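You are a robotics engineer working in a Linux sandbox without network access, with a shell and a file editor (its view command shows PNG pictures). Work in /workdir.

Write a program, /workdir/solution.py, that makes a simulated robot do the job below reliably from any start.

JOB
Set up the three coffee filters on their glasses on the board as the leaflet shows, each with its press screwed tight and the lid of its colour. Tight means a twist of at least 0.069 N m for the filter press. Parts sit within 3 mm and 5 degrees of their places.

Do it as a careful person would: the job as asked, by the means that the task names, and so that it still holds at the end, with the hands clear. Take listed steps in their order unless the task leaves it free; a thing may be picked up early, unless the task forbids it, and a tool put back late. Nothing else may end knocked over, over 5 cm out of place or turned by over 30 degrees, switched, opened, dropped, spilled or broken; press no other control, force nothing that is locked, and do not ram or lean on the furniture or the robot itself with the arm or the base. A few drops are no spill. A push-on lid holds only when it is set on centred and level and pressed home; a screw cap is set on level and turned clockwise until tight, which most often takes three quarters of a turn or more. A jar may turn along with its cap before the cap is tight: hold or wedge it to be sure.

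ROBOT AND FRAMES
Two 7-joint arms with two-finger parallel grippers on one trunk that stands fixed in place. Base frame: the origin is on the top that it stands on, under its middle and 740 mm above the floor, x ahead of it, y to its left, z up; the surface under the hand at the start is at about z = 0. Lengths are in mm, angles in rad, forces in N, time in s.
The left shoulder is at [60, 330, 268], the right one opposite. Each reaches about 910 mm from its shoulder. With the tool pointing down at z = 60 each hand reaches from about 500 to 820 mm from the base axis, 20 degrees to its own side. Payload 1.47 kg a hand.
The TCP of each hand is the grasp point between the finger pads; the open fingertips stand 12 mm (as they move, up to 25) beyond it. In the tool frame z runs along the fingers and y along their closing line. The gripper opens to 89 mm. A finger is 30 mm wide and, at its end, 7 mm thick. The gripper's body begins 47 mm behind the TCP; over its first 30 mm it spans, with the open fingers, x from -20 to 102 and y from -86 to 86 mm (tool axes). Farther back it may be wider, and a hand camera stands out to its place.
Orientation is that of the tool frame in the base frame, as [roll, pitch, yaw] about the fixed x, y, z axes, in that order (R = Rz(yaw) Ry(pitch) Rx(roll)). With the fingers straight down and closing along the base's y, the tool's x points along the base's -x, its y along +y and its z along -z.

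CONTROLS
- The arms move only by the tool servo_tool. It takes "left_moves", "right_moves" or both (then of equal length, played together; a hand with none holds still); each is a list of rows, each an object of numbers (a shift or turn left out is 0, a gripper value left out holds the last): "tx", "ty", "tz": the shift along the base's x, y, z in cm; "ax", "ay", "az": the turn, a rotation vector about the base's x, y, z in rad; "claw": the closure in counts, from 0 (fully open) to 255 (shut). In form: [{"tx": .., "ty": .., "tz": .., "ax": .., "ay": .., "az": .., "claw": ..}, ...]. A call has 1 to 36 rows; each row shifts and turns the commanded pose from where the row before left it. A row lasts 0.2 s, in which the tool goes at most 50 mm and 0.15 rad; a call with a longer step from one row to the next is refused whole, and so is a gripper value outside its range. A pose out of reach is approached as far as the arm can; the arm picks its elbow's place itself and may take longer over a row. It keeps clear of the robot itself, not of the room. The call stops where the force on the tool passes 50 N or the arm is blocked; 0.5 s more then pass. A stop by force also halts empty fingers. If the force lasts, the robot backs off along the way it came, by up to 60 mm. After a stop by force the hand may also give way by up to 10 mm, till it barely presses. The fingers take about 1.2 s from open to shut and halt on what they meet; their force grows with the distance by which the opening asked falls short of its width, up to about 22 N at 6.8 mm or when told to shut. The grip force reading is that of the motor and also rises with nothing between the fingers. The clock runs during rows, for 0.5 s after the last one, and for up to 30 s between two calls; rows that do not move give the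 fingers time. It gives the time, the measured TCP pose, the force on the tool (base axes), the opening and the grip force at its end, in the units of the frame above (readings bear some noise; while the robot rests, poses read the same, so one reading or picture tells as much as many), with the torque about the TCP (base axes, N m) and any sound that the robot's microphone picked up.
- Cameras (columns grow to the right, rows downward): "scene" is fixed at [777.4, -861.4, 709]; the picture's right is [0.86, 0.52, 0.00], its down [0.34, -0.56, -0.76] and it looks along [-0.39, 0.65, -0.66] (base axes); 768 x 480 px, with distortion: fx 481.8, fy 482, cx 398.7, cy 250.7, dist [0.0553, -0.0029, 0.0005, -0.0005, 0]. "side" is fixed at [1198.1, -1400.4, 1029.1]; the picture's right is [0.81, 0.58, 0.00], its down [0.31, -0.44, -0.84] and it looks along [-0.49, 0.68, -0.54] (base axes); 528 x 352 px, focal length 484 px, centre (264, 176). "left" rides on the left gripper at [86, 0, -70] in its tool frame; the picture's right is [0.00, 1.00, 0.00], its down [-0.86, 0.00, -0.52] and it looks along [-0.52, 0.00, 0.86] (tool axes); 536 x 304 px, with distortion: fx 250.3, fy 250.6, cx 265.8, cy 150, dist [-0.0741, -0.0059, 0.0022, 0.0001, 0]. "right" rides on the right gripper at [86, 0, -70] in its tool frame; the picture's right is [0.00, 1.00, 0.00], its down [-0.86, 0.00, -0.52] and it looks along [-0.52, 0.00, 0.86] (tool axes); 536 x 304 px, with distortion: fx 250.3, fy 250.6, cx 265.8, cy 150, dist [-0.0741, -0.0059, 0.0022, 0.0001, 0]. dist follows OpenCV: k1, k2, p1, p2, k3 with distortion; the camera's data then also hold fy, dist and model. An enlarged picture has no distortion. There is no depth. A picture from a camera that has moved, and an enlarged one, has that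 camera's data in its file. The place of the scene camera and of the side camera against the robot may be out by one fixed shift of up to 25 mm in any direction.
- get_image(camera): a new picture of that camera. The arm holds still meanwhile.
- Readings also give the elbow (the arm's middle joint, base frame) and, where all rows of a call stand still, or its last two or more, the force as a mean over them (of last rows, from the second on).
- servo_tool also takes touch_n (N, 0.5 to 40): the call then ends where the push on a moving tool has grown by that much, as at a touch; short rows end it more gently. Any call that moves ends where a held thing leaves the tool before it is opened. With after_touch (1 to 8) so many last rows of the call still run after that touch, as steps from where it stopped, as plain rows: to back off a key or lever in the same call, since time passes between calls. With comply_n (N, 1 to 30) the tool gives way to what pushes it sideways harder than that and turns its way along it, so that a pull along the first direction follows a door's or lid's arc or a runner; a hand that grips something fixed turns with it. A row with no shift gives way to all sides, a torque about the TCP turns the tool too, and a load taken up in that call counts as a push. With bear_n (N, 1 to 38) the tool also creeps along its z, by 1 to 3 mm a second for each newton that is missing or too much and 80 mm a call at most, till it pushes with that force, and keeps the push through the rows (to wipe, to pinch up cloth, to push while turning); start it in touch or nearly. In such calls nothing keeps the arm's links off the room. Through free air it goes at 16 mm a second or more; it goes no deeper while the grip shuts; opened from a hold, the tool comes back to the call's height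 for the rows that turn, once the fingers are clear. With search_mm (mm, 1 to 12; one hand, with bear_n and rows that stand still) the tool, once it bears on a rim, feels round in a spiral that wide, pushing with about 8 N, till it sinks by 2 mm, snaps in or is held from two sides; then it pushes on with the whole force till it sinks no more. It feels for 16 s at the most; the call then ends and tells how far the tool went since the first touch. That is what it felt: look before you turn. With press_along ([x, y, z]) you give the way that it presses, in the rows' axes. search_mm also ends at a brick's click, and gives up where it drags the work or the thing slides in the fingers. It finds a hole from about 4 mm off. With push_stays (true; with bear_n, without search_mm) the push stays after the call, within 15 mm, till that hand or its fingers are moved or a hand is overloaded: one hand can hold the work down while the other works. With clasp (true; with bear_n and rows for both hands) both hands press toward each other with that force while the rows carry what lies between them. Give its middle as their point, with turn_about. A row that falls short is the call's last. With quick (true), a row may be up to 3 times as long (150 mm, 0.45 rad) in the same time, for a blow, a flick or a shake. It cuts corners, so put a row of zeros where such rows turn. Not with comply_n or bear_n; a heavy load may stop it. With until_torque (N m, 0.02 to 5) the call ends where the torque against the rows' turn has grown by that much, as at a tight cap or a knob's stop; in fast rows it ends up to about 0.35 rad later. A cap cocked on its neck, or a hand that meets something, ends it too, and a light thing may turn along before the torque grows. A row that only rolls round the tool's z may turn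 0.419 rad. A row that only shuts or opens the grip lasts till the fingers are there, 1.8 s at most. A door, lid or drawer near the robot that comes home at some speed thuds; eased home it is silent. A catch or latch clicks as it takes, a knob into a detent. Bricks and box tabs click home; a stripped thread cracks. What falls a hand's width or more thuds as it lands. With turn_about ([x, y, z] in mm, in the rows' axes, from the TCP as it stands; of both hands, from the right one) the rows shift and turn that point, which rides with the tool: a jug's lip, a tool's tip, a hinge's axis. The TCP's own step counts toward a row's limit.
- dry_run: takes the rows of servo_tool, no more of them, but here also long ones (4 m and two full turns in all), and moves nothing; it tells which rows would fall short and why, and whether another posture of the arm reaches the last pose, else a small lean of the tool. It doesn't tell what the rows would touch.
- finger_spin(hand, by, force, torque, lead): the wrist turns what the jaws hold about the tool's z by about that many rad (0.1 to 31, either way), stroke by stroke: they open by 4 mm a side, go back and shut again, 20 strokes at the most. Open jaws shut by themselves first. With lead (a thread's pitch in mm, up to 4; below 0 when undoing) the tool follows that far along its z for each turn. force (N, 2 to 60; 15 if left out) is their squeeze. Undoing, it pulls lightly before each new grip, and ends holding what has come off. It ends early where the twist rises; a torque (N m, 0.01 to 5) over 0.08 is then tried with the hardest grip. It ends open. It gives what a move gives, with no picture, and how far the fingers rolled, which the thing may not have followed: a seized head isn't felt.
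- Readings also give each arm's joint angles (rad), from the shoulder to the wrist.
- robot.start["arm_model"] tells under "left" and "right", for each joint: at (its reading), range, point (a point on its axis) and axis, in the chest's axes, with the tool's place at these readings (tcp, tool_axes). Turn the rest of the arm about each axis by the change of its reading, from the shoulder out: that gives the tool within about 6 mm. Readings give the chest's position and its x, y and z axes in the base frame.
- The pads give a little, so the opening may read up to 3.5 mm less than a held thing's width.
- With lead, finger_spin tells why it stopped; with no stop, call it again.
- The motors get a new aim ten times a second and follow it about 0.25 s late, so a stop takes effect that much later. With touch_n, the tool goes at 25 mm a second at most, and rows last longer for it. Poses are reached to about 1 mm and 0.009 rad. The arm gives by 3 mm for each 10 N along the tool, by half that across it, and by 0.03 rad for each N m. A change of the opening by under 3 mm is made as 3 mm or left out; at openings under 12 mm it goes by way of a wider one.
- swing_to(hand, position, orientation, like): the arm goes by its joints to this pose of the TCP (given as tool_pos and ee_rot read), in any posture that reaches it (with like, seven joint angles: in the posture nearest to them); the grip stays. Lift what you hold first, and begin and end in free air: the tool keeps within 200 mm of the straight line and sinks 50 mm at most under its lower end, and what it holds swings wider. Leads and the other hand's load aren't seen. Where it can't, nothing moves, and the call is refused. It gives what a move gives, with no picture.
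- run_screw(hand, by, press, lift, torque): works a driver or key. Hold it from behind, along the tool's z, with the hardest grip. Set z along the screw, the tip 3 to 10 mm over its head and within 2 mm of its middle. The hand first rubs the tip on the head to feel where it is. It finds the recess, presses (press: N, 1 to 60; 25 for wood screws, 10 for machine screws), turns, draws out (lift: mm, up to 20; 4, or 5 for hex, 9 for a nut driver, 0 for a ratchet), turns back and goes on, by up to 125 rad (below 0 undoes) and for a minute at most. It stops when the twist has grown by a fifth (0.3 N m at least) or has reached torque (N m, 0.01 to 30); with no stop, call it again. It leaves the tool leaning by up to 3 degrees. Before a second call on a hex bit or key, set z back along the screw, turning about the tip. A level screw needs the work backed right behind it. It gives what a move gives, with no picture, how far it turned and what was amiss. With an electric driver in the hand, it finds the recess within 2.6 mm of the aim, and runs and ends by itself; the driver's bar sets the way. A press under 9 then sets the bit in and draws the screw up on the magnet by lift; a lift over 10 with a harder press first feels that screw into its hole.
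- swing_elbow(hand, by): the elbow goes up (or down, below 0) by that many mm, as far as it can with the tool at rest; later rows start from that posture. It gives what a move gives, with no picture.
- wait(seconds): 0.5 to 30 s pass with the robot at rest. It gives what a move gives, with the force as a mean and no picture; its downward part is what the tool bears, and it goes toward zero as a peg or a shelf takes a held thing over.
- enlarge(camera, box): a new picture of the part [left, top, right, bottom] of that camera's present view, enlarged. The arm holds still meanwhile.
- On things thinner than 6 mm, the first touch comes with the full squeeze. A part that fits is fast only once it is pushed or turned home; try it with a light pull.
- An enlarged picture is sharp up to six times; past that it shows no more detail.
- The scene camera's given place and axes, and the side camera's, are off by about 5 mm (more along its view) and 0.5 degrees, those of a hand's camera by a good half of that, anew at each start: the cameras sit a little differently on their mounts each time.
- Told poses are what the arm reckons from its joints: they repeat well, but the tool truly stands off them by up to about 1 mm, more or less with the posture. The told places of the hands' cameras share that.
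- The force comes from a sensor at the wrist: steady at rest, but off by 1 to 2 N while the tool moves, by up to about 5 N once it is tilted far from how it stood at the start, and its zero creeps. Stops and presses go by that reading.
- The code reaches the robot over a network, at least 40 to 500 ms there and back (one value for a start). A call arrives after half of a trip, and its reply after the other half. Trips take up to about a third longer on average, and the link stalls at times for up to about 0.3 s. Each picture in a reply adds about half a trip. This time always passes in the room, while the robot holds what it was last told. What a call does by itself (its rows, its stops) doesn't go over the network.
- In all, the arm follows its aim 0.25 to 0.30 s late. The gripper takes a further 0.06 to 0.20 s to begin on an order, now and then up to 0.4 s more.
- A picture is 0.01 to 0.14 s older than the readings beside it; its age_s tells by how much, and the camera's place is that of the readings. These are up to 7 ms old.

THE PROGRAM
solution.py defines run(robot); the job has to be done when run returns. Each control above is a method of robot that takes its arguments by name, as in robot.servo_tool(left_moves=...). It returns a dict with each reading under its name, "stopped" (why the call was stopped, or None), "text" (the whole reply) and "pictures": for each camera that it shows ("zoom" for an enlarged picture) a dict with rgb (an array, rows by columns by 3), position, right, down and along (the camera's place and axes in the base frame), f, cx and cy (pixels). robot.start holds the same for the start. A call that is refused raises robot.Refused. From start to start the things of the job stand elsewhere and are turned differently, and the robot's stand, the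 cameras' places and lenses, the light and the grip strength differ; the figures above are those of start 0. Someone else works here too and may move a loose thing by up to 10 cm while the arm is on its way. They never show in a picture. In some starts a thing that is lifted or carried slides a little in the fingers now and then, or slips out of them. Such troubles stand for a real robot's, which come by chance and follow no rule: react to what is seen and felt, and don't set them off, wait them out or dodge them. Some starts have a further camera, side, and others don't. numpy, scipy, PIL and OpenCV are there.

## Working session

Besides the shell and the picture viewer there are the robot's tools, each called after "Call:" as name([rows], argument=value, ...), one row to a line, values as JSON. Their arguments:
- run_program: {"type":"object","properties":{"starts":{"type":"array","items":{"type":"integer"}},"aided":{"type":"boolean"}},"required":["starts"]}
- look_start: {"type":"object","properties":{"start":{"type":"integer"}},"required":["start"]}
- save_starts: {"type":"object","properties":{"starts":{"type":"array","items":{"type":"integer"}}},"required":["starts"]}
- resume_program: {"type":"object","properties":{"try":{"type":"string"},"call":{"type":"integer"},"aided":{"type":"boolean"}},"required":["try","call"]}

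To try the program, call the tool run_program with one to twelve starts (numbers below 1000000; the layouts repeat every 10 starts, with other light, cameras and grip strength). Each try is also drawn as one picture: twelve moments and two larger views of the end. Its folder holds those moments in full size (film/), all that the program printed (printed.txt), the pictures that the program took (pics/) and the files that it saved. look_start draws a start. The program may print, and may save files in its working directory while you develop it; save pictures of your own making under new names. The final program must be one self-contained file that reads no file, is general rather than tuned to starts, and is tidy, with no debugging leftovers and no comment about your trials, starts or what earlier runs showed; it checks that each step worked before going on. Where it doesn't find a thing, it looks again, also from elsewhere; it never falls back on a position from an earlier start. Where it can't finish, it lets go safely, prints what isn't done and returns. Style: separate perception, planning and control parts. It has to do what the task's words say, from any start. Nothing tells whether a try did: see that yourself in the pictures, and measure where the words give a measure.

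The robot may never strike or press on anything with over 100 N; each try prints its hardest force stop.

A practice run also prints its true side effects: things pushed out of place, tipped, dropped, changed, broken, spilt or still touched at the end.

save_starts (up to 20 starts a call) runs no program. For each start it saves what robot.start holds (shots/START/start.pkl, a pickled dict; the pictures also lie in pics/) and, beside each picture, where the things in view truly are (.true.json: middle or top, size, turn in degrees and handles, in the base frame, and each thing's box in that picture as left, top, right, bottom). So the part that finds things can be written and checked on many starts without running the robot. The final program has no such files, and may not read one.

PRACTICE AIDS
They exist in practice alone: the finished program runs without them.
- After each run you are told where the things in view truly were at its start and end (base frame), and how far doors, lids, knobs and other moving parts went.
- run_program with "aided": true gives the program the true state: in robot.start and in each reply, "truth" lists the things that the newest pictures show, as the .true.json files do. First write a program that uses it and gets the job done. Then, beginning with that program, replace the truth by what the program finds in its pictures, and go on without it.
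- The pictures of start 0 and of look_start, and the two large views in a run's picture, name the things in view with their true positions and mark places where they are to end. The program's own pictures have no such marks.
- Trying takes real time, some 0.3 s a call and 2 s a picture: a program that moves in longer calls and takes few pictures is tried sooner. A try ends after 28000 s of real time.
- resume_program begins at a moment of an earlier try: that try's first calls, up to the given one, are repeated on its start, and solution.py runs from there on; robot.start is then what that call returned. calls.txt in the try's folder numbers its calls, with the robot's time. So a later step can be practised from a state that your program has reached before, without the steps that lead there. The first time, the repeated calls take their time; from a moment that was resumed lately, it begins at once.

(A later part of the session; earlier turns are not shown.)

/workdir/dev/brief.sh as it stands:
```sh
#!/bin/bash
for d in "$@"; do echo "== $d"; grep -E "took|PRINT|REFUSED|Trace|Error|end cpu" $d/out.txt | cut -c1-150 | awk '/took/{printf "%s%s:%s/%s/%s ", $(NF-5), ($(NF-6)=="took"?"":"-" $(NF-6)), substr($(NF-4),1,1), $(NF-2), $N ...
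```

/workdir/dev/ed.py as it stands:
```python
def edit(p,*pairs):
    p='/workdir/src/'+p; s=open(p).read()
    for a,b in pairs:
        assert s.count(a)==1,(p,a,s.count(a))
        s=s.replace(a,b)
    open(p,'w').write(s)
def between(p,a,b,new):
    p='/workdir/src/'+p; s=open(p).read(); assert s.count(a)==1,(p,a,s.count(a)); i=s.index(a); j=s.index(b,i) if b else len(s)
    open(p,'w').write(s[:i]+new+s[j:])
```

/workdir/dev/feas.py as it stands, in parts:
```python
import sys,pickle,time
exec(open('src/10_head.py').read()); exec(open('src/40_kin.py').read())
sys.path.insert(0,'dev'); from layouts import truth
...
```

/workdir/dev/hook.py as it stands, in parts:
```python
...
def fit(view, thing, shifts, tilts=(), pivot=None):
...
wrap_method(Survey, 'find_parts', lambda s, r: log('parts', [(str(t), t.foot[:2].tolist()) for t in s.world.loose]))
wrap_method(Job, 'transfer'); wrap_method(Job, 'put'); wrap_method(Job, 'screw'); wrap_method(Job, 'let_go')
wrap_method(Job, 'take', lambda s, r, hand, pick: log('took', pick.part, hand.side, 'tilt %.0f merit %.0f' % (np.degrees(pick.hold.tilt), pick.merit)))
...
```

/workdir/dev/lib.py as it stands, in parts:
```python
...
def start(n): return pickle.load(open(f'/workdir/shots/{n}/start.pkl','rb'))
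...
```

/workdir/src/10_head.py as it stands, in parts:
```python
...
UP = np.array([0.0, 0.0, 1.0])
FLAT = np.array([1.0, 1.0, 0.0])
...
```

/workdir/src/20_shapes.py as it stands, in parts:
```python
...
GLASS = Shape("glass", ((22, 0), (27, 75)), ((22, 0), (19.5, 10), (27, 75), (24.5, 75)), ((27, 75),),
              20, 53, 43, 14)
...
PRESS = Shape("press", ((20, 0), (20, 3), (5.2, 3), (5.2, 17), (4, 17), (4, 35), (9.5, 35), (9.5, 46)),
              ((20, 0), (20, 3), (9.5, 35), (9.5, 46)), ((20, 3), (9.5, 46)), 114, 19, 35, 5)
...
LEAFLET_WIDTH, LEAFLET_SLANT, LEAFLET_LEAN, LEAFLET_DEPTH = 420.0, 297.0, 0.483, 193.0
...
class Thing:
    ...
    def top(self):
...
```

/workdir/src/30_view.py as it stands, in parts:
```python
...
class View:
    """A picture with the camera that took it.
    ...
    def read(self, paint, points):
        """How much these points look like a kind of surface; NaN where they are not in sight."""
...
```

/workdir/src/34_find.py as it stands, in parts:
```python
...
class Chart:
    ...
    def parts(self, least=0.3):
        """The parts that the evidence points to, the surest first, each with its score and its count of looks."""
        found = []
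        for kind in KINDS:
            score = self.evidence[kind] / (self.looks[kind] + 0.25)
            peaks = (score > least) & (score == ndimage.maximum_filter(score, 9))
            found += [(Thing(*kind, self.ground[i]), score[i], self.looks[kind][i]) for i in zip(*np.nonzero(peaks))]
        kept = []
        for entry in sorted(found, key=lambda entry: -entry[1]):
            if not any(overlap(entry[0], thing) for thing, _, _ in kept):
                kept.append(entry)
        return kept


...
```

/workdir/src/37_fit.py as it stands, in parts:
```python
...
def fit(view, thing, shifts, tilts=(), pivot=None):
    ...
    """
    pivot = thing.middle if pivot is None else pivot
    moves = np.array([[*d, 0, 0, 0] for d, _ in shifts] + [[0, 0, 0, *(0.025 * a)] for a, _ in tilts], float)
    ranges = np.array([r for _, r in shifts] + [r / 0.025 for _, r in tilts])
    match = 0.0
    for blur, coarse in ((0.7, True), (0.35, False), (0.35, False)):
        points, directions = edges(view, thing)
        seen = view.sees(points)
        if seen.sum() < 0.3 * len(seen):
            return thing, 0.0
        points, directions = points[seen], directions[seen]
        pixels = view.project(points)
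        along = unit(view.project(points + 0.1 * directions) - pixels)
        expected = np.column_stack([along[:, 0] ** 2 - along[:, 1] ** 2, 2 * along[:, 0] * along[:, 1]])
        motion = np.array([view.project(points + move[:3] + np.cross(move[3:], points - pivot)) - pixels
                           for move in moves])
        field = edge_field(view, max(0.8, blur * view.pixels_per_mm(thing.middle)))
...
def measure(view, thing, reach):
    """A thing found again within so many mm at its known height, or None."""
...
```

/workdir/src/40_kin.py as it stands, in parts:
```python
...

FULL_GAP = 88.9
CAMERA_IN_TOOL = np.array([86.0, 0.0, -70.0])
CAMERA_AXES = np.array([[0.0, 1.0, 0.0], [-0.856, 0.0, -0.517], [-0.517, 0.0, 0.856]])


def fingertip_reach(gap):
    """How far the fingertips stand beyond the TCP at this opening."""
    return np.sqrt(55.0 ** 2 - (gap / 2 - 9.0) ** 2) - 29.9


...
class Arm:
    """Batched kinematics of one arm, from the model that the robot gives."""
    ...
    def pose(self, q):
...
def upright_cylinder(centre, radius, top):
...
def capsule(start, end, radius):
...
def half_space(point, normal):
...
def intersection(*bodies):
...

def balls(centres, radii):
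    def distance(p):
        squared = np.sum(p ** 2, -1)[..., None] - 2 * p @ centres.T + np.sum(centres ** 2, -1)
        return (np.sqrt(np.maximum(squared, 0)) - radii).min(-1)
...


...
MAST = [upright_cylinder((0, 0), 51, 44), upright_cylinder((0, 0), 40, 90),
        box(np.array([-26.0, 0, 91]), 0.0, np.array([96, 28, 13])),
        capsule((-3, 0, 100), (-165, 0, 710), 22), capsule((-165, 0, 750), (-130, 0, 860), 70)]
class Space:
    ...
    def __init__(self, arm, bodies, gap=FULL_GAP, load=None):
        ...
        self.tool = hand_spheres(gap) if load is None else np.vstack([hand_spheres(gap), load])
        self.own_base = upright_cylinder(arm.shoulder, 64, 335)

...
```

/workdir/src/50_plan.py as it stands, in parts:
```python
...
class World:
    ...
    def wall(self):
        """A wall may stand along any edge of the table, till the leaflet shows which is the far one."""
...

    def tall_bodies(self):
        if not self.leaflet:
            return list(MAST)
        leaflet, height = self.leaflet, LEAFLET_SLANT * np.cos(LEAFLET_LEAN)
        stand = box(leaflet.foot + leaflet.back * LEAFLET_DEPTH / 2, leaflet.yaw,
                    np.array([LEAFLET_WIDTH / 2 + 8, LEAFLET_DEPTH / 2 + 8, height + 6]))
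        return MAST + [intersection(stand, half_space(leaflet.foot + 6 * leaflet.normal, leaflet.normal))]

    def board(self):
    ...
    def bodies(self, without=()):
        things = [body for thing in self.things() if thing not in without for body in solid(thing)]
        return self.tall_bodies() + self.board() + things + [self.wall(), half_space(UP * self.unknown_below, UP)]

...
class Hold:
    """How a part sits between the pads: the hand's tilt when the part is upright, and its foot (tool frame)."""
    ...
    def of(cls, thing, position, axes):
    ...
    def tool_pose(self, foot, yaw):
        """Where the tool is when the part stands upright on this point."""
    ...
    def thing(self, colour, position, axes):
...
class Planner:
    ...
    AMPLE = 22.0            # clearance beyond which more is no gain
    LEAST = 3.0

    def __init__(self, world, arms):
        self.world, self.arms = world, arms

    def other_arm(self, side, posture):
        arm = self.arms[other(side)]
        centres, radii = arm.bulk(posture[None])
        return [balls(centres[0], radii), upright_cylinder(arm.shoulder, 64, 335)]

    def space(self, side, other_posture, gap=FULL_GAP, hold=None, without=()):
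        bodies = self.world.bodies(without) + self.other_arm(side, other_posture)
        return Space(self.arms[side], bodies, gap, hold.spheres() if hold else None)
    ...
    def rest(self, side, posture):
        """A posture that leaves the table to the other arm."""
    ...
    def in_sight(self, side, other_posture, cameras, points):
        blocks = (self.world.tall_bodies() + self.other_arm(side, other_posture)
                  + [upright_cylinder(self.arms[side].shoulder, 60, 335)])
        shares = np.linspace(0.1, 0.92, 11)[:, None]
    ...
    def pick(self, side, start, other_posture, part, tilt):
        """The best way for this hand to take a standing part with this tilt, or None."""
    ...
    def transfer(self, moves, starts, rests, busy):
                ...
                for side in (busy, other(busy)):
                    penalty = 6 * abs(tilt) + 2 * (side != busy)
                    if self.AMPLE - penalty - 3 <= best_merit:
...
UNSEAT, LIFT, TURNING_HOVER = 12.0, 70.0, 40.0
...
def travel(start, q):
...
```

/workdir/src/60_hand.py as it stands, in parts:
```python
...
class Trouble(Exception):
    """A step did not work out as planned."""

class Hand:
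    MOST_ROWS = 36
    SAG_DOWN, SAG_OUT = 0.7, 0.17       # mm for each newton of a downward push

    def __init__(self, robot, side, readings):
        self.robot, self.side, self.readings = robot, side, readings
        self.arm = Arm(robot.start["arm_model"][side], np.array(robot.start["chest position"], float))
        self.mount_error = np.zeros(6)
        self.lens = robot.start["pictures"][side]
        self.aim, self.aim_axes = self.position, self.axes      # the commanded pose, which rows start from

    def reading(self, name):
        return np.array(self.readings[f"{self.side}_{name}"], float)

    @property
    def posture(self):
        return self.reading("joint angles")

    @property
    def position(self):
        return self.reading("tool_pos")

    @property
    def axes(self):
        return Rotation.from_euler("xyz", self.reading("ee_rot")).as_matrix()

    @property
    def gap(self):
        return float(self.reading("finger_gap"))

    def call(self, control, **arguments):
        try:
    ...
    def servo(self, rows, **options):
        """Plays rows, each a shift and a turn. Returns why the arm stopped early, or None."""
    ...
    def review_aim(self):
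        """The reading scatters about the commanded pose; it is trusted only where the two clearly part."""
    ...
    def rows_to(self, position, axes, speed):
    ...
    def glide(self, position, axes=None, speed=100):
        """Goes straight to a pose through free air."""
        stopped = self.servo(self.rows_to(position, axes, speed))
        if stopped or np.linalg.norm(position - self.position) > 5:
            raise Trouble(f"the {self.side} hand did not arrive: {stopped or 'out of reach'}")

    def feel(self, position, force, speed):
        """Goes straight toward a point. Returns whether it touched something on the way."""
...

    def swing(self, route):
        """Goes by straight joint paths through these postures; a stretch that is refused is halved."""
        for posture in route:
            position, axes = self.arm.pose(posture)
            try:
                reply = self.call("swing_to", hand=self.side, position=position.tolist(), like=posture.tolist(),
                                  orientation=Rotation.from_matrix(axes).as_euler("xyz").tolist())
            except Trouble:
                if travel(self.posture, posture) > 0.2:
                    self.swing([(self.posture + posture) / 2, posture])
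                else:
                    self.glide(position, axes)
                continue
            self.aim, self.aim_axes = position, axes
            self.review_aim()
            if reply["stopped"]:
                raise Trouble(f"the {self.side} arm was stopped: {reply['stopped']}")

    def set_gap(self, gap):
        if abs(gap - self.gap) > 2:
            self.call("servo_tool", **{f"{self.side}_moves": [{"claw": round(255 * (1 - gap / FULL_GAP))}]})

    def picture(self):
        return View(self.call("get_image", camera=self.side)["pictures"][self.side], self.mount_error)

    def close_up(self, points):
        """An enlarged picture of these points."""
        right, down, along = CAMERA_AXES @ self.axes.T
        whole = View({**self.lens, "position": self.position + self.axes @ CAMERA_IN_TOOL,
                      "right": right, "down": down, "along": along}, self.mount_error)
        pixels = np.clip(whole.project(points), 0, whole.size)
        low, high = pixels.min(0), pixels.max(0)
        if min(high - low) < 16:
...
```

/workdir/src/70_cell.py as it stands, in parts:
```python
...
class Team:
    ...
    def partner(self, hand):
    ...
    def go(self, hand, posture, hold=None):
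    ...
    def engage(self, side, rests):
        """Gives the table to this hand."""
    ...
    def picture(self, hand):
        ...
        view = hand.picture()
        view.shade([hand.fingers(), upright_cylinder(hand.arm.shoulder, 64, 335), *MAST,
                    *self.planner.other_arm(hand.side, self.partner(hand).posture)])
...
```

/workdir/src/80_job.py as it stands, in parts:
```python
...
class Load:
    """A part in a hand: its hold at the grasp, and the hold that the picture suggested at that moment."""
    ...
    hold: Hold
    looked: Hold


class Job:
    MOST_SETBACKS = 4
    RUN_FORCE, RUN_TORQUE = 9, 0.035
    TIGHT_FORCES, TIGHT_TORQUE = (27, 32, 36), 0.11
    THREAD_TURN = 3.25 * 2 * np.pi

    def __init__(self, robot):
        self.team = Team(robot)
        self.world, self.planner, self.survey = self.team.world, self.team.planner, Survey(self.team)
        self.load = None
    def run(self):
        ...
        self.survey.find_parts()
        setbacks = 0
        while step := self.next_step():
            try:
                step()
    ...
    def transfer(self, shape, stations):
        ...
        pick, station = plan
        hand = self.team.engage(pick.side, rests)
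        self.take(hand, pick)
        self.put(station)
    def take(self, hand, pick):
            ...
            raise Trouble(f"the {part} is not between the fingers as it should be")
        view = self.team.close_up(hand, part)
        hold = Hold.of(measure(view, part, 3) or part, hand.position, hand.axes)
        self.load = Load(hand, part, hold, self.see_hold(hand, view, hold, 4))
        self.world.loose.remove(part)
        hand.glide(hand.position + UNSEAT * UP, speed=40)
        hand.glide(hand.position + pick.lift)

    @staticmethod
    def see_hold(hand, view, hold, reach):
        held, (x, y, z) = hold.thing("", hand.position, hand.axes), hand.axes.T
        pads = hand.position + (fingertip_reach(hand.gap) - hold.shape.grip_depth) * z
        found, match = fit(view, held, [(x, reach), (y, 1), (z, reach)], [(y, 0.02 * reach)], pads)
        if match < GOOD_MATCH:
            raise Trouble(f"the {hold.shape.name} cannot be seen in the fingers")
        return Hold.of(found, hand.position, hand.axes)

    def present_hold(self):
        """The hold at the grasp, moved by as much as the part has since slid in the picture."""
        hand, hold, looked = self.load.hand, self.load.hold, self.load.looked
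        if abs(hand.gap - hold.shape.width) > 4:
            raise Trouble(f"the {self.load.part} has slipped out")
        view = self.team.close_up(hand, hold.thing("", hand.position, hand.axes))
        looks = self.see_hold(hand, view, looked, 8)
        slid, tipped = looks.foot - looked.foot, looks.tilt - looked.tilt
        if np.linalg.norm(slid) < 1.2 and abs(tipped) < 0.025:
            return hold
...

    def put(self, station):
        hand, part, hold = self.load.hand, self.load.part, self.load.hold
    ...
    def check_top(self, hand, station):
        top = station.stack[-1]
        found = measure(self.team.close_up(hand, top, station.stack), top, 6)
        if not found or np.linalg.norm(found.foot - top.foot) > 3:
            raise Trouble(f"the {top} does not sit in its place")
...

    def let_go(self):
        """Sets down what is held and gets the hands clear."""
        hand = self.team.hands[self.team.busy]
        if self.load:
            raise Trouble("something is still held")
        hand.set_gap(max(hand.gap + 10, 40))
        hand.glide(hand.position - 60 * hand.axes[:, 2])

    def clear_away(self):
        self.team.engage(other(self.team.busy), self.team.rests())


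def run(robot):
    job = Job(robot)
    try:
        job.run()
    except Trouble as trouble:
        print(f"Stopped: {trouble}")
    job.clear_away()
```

```bash
cd /workdir && python3 - <<'E'
exec(open('dev/ed.py').read())
edit('40_kin.py',("CAMERA_IN_TOOL = np.array([86.0, 0.0, -70.0])","CAMERA_IN_TOOL = np.array([86.2, 0.0, -69.5])"),
 ('self.own_base = upright_cylinder(arm.shoulder, 64, 335)','self.own_base = upright_cylinder(arm.shoulder, BASE_RADIUS + 14, BASE_TOP)'),
 ("FULL_GAP = 88.9\n","FULL_GAP = 88.9\nBASE_RADIUS, BASE_TOP = 64.0, 335.0\n"),
 ("def balls(centres, radii):",'''def widened(body, margin):
    return lambda p: body(p) - margin


def balls(centres, radii):'''))
edit('50_plan.py',
 ("LEAFLET_WIDTH / 2 + 8, LEAFLET_DEPTH / 2 + 8, height + 6","LEAFLET_WIDTH / 2 + 4, LEAFLET_DEPTH / 2 + 8, height + 6"),
 ("        return self.tall_bodies() + self.board() + things + [self.wall(), half_space(UP * self.unknown_below, UP)]",
  "        fixed = [widened(body, 6) for body in MAST + [self.wall(), half_space(UP * self.unknown_below, UP)]]\n        return self.leaflet_stand() + self.board() + things + fixed"),
 ("    def tall_bodies(self):\n        if not self.leaflet:\n            return list(MAST)\n","    def tall_bodies(self):\n        return MAST + self.leaflet_stand()\n\n    def leaflet_stand(self):\n        if not self.leaflet:\n            return []\n"),
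 ("return MAST + [intersection(","return [intersection("),
 ("    LEAST = 3.0\n","    LEAST = -3.0            # the covering spheres stand off the real hand by more than this\n    BETWEEN_ARMS = 55.0     # the robot refuses to bring its arms closer\n"),
 ("        self.world, self.arms = world, arms\n","        self.world, self.arms = world, arms\n        self.failures = Counter()       # by hand and tilt, in the present step\n"),
 ("        return [balls(centres[0], radii), upright_cylinder(arm.shoulder, 64, 335)]",
  "        links = [balls(centres[0], radii), capsule(arm.shoulder - 20 * UP, arm.shoulder, BASE_RADIUS)]\n        return [widened(body, margin) for body in links] + [upright_cylinder(arm.shoulder, BASE_RADIUS + margin / 4, BASE_TOP)]"),
 ("def other_arm(self, side, posture):","def other_arm(self, side, posture, margin=0.0):"),
 ("self.world.bodies(without) + self.other_arm(side, other_posture)","self.world.bodies(without) + self.other_arm(side, other_posture, self.BETWEEN_ARMS)"),
 ("upright_cylinder(self.arms[side].shoulder, 60, 335)","upright_cylinder(self.arms[side].shoulder, BASE_RADIUS, BASE_TOP)"),
 ("penalty = 6 * abs(tilt) + 2 * (side != busy)","penalty = 6 * abs(tilt) + 2 * (side != busy) + 15 * self.failures[side, tilt]"),
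)
edit('34_find.py',("key=lambda entry: -entry[1]):","key=lambda entry: -entry[1] - 0.2 * (entry[0].shape is GLASS and entry[1] > 0.5)):"))
edit('37_fit.py',("if seen.sum() < 0.3 * len(seen):","if seen.sum() < min(0.3 * len(seen), 30):"))
between('60_hand.py',"class Hand:","    def call(",'''class Hand:
    MOST_ROWS = 36
    SAG_DOWN, SAG_OUT = 0.7, 0.17       # mm for each newton of a downward push

    def __init__(self, robot, side, readings):
        self.robot, self.side, self.readings = robot, side, readings
        self.arm = Arm(robot.start["arm_model"][side], np.array(robot.start["chest position"], float))
        self.mount_error = np.zeros(6)
        self.lens = robot.start["pictures"][side]
        self.aim, self.aim_axes = self.position, self.axes      # the commanded pose, which rows start from

    def reading(self, name):
        return np.array(self.readings[f"{self.side}_{name}"], float)

    @property
    def posture(self):
        return self.reading("joint angles")

    @property
    def position(self):
        return self.reading("tool_pos")

    @property
    def axes(self):
        return Rotation.from_euler("xyz", self.reading("ee_rot")).as_matrix()

    @property
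    def gap(self):
        return float(self.reading("finger_gap"))

''')
between('60_hand.py',"    def swing(self, route):","    def close_up(",'''    def swing(self, route):
        """Goes by straight joint paths through these postures, and comes to rest."""
        for posture in route:
            self.swing_to(posture)
        if route:
            self.call("wait", seconds=0.5)
            self.review_aim()

    def swing_to(self, posture):
        """A stretch that the robot refuses as a whole is done in halves."""
        position, axes = self.arm.pose(posture)
        try:
            stopped = self.call("swing_to", hand=self.side, position=position.tolist(), like=posture.tolist(),
                                orientation=Rotation.from_matrix(axes).as_euler("xyz").tolist())["stopped"]
        except Trouble:
            if travel(self.posture, posture) < 0.2:
                return self.glide(position, axes)
            self.swing_to((self.posture + posture) / 2)
            return self.swing_to(posture)
        self.aim, self.aim_axes = (self.position, self.axes) if stopped else (position, axes)
        if stopped:
            raise Trouble(f"the {self.side} arm was stopped: {stopped}")

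    def set_gap(self, gap):
        gap = min(gap, FULL_GAP)
        if abs(gap - self.gap) > 2:
            self.call("servo_tool", **{f"{self.side}_moves": [{"claw": round(255 * (1 - gap / FULL_GAP))}]})

    def picture(self):
        return View(self.call("get_image", camera=self.side)["pictures"][self.side], self.mount_error)

''')
edit('60_hand.py',('''        if stopped or np.linalg.norm(position - self.position) > 5:''','''        if stopped or np.linalg.norm(position - self.position) > 6:'''))
edit('70_cell.py',("upright_cylinder(hand.arm.shoulder, 64, 335)","upright_cylinder(hand.arm.shoulder, BASE_RADIUS, BASE_TOP)"))
edit('40_kin.py',("def fingertip_reach(gap):",'''def tool_pose_of(view):
    """Where the tool was when its camera took this view."""
    axes = view.told_axes.T @ CAMERA_AXES
    return view.told_position - axes @ CAMERA_IN_TOOL, axes


def fingertip_reach(gap):'''))
between('80_job.py',"        view = self.team.close_up(hand, part)\n        hold = Hold.of","    def put(",'''        view = self.team.close_up(hand, part)
        hold = Hold.of(measure(view, part, 3) or part, *tool_pose_of(view))
        self.load = Load(hand, part, hold, *see_hold(view, hold, 2))
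        self.world.loose.remove(part)
        hand.glide(hand.aim + UNSEAT * UP, speed=40)
        hand.glide(hand.aim + pick.lift)

    def present_hold(self):
        """The hold at the grasp, moved by as much as the part has since slid in the picture."""
        load = self.load
        hand, hold = load.hand, load.hold
        if abs(hand.gap - hold.shape.width) > 4:
            raise Trouble(f"the {load.part} has slipped out")
        view = self.team.close_up(hand, hold.thing("", hand.position, hand.axes))
        looks, match = see_hold(view, load.looked, 2)
        if match < 0.85 * load.match:
            looks, match = max((looks, match), see_hold(view, load.looked, 10), key=lambda found: found[1])
        if match < 0.6 * load.match:
            raise Trouble(f"the {load.part} cannot be made out in the fingers")
        slid, tipped = looks.foot - load.looked.foot, looks.tilt - load.looked.tilt
        if np.linalg.norm(slid * [1, 0, 0.7]) < 1.2 and abs(tipped) < 0.03:
            return hold
        return Hold(hold.shape, hold.tilt + tipped, hold.foot + slid * [1, 0, 1])

''')
edit('80_job.py',('''    looked: Hold
''','''    looked: Hold
    match: float


def see_hold(view, hold, reach):
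    """The hold that a hand's picture of its own load suggests, and how well it matches."""
    position, axes = tool_pose_of(view)
    x, y, z = axes.T
    pads = position + (fingertip_reach(hold.shape.width) - hold.shape.grip_depth) * z
    found, match = fit(view, hold.thing("", position, axes), [(x, reach), (y, 1), (z, reach)], [(y, 0.025 * reach)], pads)
    return Hold.of(found, position, axes), match
'''),
("                setbacks = 0\n            except","                setbacks = 0\n                self.planner.failures.clear()\n            except"),
("        hand = self.team.engage(pick.side, rests)\n","        self.planner.failures[pick.side, pick.hold.tilt] += 1\n        hand = self.team.engage(pick.side, rests)\n"),
('''        found = measure(self.team.close_up(hand, top, station.stack), top, 6)
''','''        behind = [] if top.shape is PRESS else station.stack
        found = measure(self.team.close_up(hand, top, behind), top, 6)
'''))
between('80_job.py',"    def let_go(","    def clear_away",'''    def let_go(self):
        """Sets down what is held and gets the hand clear."""
        hand = self.team.hands[self.team.busy]
        if self.load and hand.gap > self.load.part.shape.width / 2:
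            self.set_down()
        self.load = None
        hand.set_gap(max(hand.gap + 10, 30))
        hand.back_off()

    def set_down(self):
        """Puts the held part back where it came from."""
        hand, part, hold = self.load.hand, self.load.part, self.load.hold
        hand.back_off()
        place = self.planner.place(hand.side, hand.posture, self.team.partner(hand).posture, hold, part.foot * FLAT)
        if not place:
            raise Trouble(f"the {part} cannot be set down")
        self.team.go(hand, place.posture, hold)
        position, axes = hold.tool_pose(part.foot * FLAT, place.yaw)
        hand.glide(position + place.hover * UP, axes)
        hand.glide(position + 20 * UP)
        hand.feel(position - 12 * UP, 3, 15)

''')
edit('60_hand.py',("    def feel(",'''    def back_off(self):
        """Draws back along the fingers and upward, as far as that is easy."""
        self.servo(self.rows_to(self.position + 30 * (UP - self.axes[:, 2]), None, 60), touch_n=8)

    def feel('''))
E
sed -i "s/wrap_method(Job, 'let_go')/wrap_method(Job, 'let_go'); wrap_method(Job, 'present_hold', lambda s, r: r is not s.load.hold and log('SLID', r.foot - s.load.hold.foot, np.degrees(r.tilt - s.load.hold.tilt)))/" dev/hook.py
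sed -i 's/took|PRINT/took|SLID|leant|PRINT/' dev/brief.sh
./build.sh && (timeout 500 python3 dev/dry.py 0 1 2 3 4 > tmp/d1.txt & timeout 500 python3 dev/dry.py 5 6 7 8 9 > tmp/d2.txt; wait); cat tmp/d1.txt tmp/d2.txt | awk '/layout|FAIL|None/ || $0 ~ /merit +(-|[0-9]\.)/ || /merit +[0-9.]+ +(-|[0-9]\.)/' | cut -c1-170
```

```text
1893 solution.py
layout 0 12 {'left': array([324., 386., 480.]), 'right': array([ 109., -798.,  400.])}
layout 1 12 {'left': array([402., 403., 460.]), 'right': array([ 402., -403.,  460.])}
  gold cup   [ -24. -125.] left  tilt  30 merit   2.6  20.6 lift up routes [1, 2, 2]  t 13.9 14.4
layout 2 12 {'left': array([330., 330., 480.]), 'right': array([ 324., -386.,  400.])}
layout 3 12 {'left': array([489., 521., 400.]), 'right': array([ 410., -330.,  460.])}
layout 4 12 {'left': array([520., 428., 400.]), 'right': array([ 402., -403.,  460.])}
  press      [ 83. -27.] left  tilt -30 merit   6.0  21.7 lift ax routes [1, 2, 2]  t 4.2 4.5  stroke (np.float64(4.6), array([ 0.91, -0.32, -0.  ,  2.38, -0.  ,  1.08,  
layout 5 12 {'left': array([307., 440., 480.]), 'right': array([ 410., -330.,  460.])}
  gold cup   [  14. -208.] left  tilt  52 merit   9.7  12.7 lift ax routes [1, 3, 2]  t 3.7 4.2
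layout 6 12 {'left': array([ 11., 797., 400.]), 'right': array([ 324., -274.,  480.])}
  press      [ 79. -49.] left  tilt   0 merit   7.5  19.5 lift up routes [1, 2, 2]  t 2.6 3.0  stroke (np.float64(4.6), array([-0.33, -1.4 ,  0.5 ,  2.82,  0.49,  1.69,  
layout 7 12 {'left': array([109., 798., 400.]), 'right': array([ 324., -386.,  400.])}
layout 8 12 {'left': array([ 11., 797., 400.]), 'right': array([ 324., -386.,  400.])}
layout 9 12 {'left': array([343., 536., 460.]), 'right': array([ -85., -777.,  400.])}
```

```bash
cd /workdir && ls && wc -l src/*.py && cat build.sh && cat src/10_head.py src/20_shapes.py src/30_view.py
```

```text
build.sh
dev
pics
runs
shots
solution.py
src
start0
tmp
   57 src/10_head.py
   88 src/20_shapes.py
  130 src/30_view.py
  185 src/34_find.py
  113 src/37_fit.py
  271 src/40_kin.py
  343 src/50_plan.py
  166 src/60_hand.py
  232 src/70_cell.py
  248 src/80_job.py
 1833 total
#!/bin/bash
cd /workdir
if [ "$1" = final ]; then cat src/*.py > solution.py; else cat src/*.py dev/hook.py $1 > solution.py; fi
python3 -c "exec(compile(open('/workdir/solution.py').read().replace(\"open('out.txt', 'w')\",'None'),'s','exec'))" && wc -l solution.py
"""Sets up three coffee filters on their glasses on the serving board.

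The file has four parts: the shapes of the things, perception (pictures to places),
planning (places to postures and routes) and control (postures to robot calls).
The job at the end ties them together. Lengths are in mm, angles in rad.
"""
import heapq
from collections import Counter
from dataclasses import dataclass, field, replace
from functools import cached_property, lru_cache, partial

import cv2
import numpy as np
from scipy import ndimage
from scipy.optimize import least_squares, linear_sum_assignment
from scipy.spatial.transform import Rotation

HANDS = ("left", "right")
UP = np.array([0.0, 0.0, 1.0])
FLAT = np.array([1.0, 1.0, 0.0])


def turn(rotvec):
    return Rotation.from_rotvec(rotvec).as_matrix()


def turn_between(start, end):
    """The rotation vector, in base axes, that takes one orientation to another."""
    return Rotation.from_matrix(end @ np.swapaxes(start, -1, -2)).as_rotvec()


def unit(v):
    v = np.asarray(v, float)
    return v / np.linalg.norm(v, axis=-1, keepdims=True)


def heading(yaw):
    return np.stack([np.cos(yaw), np.sin(yaw), np.zeros_like(yaw, dtype=float)], -1)


def wrap(angle):
    return (angle + np.pi) % (2 * np.pi) - np.pi


def frame_along(axis):
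    """Axes, as columns, whose third one is this one."""
    first = unit(np.cross([0.0, 1.0, 0.0] if abs(axis[1]) < 0.9 else [1.0, 0.0, 0.0], axis))
    return np.column_stack([first, np.cross(axis, first), axis])


def tool_axes(yaw, tilt):
    """Fingers down, camera toward yaw; tilt leans the fingertips toward the camera's side."""
    yaw, tilt = np.broadcast_arrays(np.asarray(yaw, float), np.asarray(tilt, float))
    ahead, c, s = heading(yaw), np.cos(tilt)[..., None], np.sin(tilt)[..., None]
    return np.stack([c * ahead + s * UP, np.cross(ahead, UP), s * ahead - c * UP], -1)


# ======================================================================================
# The things of the job
# ======================================================================================

@dataclass(frozen=True)
class Shape:
    """A round thing. Pairs are (radius, height over its foot)."""
    name: str
    outline: tuple              # its outer side, from the foot up
    rims: tuple                 # the circles that show as edges
    hull: tuple                 # upright cylinders that cover it
    seat: float = 0.0           # the height of its foot once it is in place
    width: float = 0.0          # between the pads
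    lowest_grip: float = 0.0    # how far down the pads may reach
    grip_depth: float = 0.0     # from the fingertips back to where its axis crosses the pads

    @property
    def height(self):
        return self.outline[-1][1]

    @property
    def radius(self):
        return max(r for r, _ in self.outline)

    def radius_at(self, z):
        radii, heights = np.array(self.outline, float).T
        return np.interp(z, heights + 1e-3 * np.arange(len(radii)), radii, 0, 0)


RING = Shape("ring", ((29, 0), (29, 8)), ((29, 0), (29, 8), (25, 8)), ((29, 8),), 20)
GLASS = Shape("glass", ((22, 0), (27, 75)), ((22, 0), (19.5, 10), (27, 75), (24.5, 75)), ((27, 75),),
              20, 53, 43, 14)
CUP = Shape("cup", ((20.5, 0), (22, 1.5), (22, 6), (30, 6), (30, 9), (24.2, 9), (24.2, 54)),
            ((30, 6), (30, 9), (24.2, 9), (24.2, 54), (21.5, 54)), ((30, 9), (24.5, 54)), 89, 48, 24, 14)
PRESS = Shape("press", ((20, 0), (20, 3), (5.2, 3), (5.2, 17), (4, 17), (4, 35), (9.5, 35), (9.5, 46)),
              ((20, 0), (20, 3), (9.5, 35), (9.5, 46)), ((20, 3), (9.5, 46)), 114, 19, 35, 5)
LID = Shape("lid", ((18, 0), (20.2, 2), (20.2, 6), (26, 6), (26, 8), (23.3, 9), (22.9, 15), (21.2, 20),
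                    (17.3, 25), (8, 28.5), (8, 41)),
            ((26, 6), (26, 8), (23.3, 9), (8, 28.5), (8, 40)), ((26, 28), (8, 41)), 137, 16, 31, 5)
STEPS = (GLASS, CUP, PRESS, LID)
COLOURS = ("red", "gold", "blue")

BOARD_HALF = np.array([150.0, 50.0])
RING_SPACING = 95.0
LEAFLET_WIDTH, LEAFLET_SLANT, LEAFLET_LEAN, LEAFLET_DEPTH = 420.0, 297.0, 0.483, 193.0


@dataclass(eq=False)
class Thing:
    shape: Shape
    colour: str
    foot: np.ndarray
    axis: np.ndarray = field(default_factory=lambda: UP)

    def at(self, height):
        return self.foot + np.multiply.outer(height, self.axis)

    @property
    def middle(self):
        return self.at(self.shape.height / 2)

    @property
    def top(self):
        return self.at(self.shape.height)

    def __str__(self):
        return f"{self.colour} {self.shape.name}" if self.colour in COLOURS else self.shape.name


@dataclass
class Leaflet:
    """foot is the middle of its lower edge, yaw the way that its lines run."""
    foot: np.ndarray
    yaw: float

    @property
    def back(self):
        return heading(self.yaw + np.pi / 2)

    @property
    def normal(self):
        return np.sin(LEAFLET_LEAN) * UP - np.cos(LEAFLET_LEAN) * self.back

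    def at(self, right, up):
        slant = np.sin(LEAFLET_LEAN) * self.back + np.cos(LEAFLET_LEAN) * UP
        return self.foot + np.multiply.outer(right, heading(self.yaw)) + np.multiply.outer(up, slant)


# ======================================================================================
# Perception: pictures and their colours
# ======================================================================================

class View:
    """A picture with the camera that took it.

    mount_error is the shift and turn, in the camera's axes, by which its told place is wrong;
    all views of one camera share it, so that a calibration mends the earlier ones too.
    """
    COARSE = 6

    def __init__(self, picture, mount_error=np.zeros(6)):
        self.rgb = np.ascontiguousarray(picture["rgb"][..., :3])
        self.told_position = np.array(picture["position"], float)
        self.told_axes = Rotation.from_matrix([picture["right"], picture["down"], picture["along"]]).as_matrix()
        self.mount_error = mount_error
        self.focal = np.array([picture["f"], picture.get("fy", picture["f"])], float)
        self.centre = np.array([picture["cx"], picture["cy"]], float)
        self.lens = np.array(picture.get("dist", np.zeros(5)), float)
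        self.size = np.array(self.rgb.shape[1::-1])
        self.depth = np.full(self.size[::-1] // self.COARSE + 2, 1e4, np.float32)

    @property
    def position(self):
        return self.told_position + self.mount_error[:3] @ self.told_axes

    @property
    def axes(self):
        """right, down and along, as rows."""
        return turn(self.mount_error[3:]) @ self.told_axes

    def project(self, points):
        return self.pixels((points - self.position) @ self.axes.T)

    def pixels(self, local):
        """Where points given in the camera's own axes show."""
        depth = np.maximum(local[..., 2], 1e-3)
        x, y = local[..., 0] / depth, local[..., 1] / depth
        r2 = np.minimum(x * x + y * y, 2.5)
        k1, k2, p1, p2, k3 = self.lens
        gain = 1 + r2 * (k1 + r2 * (k2 + r2 * k3))
        bent = np.stack([x * gain + 2 * p1 * x * y + p2 * (r2 + 2 * x * x),
                         y * gain + 2 * p2 * x * y + p1 * (r2 + 2 * y * y)], -1)
        return np.clip(bent * self.focal + self.centre, -1e4, 1e4)

    def shows(self, pixels, border=0):
        return np.all((pixels >= border) & (pixels <= self.size - 1 - border), -1)

    def pixels_per_mm(self, points):
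        return self.focal[0] / np.maximum((points - self.position) @ self.axes[2], 20.0)

    def shade(self, bodies):
        """Notes how far each ray gets before one of these bodies blocks the view."""
        pixels = np.indices(self.depth.shape)[::-1].reshape(2, -1).T * float(self.COARSE)
        flat = cv2.undistortPoints(((pixels - self.centre) / self.focal)[:, None], np.eye(3), self.lens)[:, 0]
        rays = unit(np.column_stack([flat, np.ones(len(flat))])) @ self.axes
        depth, reach, going = self.depth.reshape(-1), np.full(len(rays), 30.0), np.arange(len(rays))
        while len(going):
            free = distance_to(bodies, self.position + reach[going, None] * rays[going]) - 0.012 * reach[going]
            depth[going[free < 0]] = reach[going[free < 0]]
            reach[going] += np.maximum(free, 2 + 0.02 * reach[going])
            going = going[reach[going] < np.minimum(depth[going], 1500)]

    def sees(self, points, pixels=None):
        pixels = self.project(points) if pixels is None else pixels
        depth = sample(self.depth, pixels / self.COARSE, cv2.INTER_NEAREST)
        return self.shows(pixels) & (np.sum((points - self.position) ** 2, -1) < depth ** 2)

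    def read(self, paint, points):
        """How much these points look like a kind of surface; NaN where they are not in sight."""
        pixels = self.project(points)
        return np.where(self.sees(points, pixels), sample(self.paint[paint], pixels), np.nan)

    @cached_property
    def light(self):
        return np.log(cv2.GaussianBlur(self.rgb.astype(np.float32), (0, 0), 0.6) + 10)

    @cached_property
    def paint(self):
        """For each kind of surface, how much each pixel looks like it (0 to 1).

        Tints are taken against the green of the table, which cancels the camera's colour cast.
        """
        level = self.light[..., 1]
        warm, cool = self.light[..., 0] - level, self.light[..., 2] - level
        green = (warm < -0.15) & (warm > -0.6) & (cool < -0.04) & (cool > -0.45) & (level > 4)
        table = [np.median(c[green]) for c in (warm, cool, level)] if green.mean() > 0.04 else [-0.27, -0.17, 4.95]
        warm, cool, level = warm - table[0], cool - table[1], level - table[2]
        pale = 0.85 * warm + 0.53 * cool
        tinted = ramp(np.abs(0.53 * warm - 0.85 * cool), 0.12, 0.2)
        return {
            "table": (1 - ramp(pale, 0.07, 0.13)) * (1 - tinted) * ramp(pale, -0.6, -0.5) * ramp(level, -1.3, -1.0),
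            "pale": ramp(pale, -0.15, 0.35) * (1 - ramp(pale, 0.55, 0.65)) * (1 - tinted) * ramp(level, -0.9, -0.6),
            "paper": ramp(pale, 0.15, 0.22) * (1 - ramp(warm, 0.5, 0.6)) * ramp(level, -0.5, -0.2),
            "red": ramp(warm, 0.85, 1.1) * ramp(cool, -1.1, -0.9),
            "gold": ramp(-cool, 0.6, 0.9) * ramp(warm, 0.1, 0.25) * (1 - ramp(warm, 0.8, 0.95)),
            "blue": ramp(cool, 0.35, 0.5) * (1 - ramp(warm, -0.1, 0.1)),
            "wood": ramp(warm, 0.4, 0.5) * (1 - ramp(warm, 1.0, 1.15)) * (1 - ramp(cool, 0.1, 0.2))
            * (1 - ramp(level, -0.1, 0.1))}


def ramp(value, low, high):
    return np.clip((value - low) / (high - low), 0, 1).astype(np.float32)


def sample(image, pixels, method=cv2.INTER_LINEAR):
    flat = pixels.reshape(-1, 2).astype(np.float32)
    padded = np.resize(flat, (len(flat) // 1000 + 1, 1000, 2))
    values = cv2.remap(image, padded, None, method, borderValue=(np.nan,) * 4)
    return values.reshape(-1, *image.shape[2:])[:len(flat)].reshape(pixels.shape[:-1] + image.shape[2:])


def ground_grid(step, reach=1100):
    x, y = np.meshgrid(np.arange(-reach / 2, reach, step), np.arange(-reach, reach, step), indexing="ij")
    return np.stack([x, y, np.zeros_like(x)], -1).astype(float)


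def table_outline(views):
    """The corners of the convex patch of table that these views show."""
    ground = ground_grid(10)
    seen = np.any([view.read("table", ground) > 0.5 for view in views], 0)
    seen = ndimage.binary_opening(seen, np.ones((5, 5)))
    if not seen.any():
        return np.zeros((0, 3))
    patches = ndimage.label(ndimage.binary_dilation(seen, iterations=12))[0]
    points = ground[seen & (patches == np.argmax(np.bincount(patches[seen])))]
    return points[cv2.convexHull(points[:, :2].astype(np.float32), returnPoints=False).ravel()]
```

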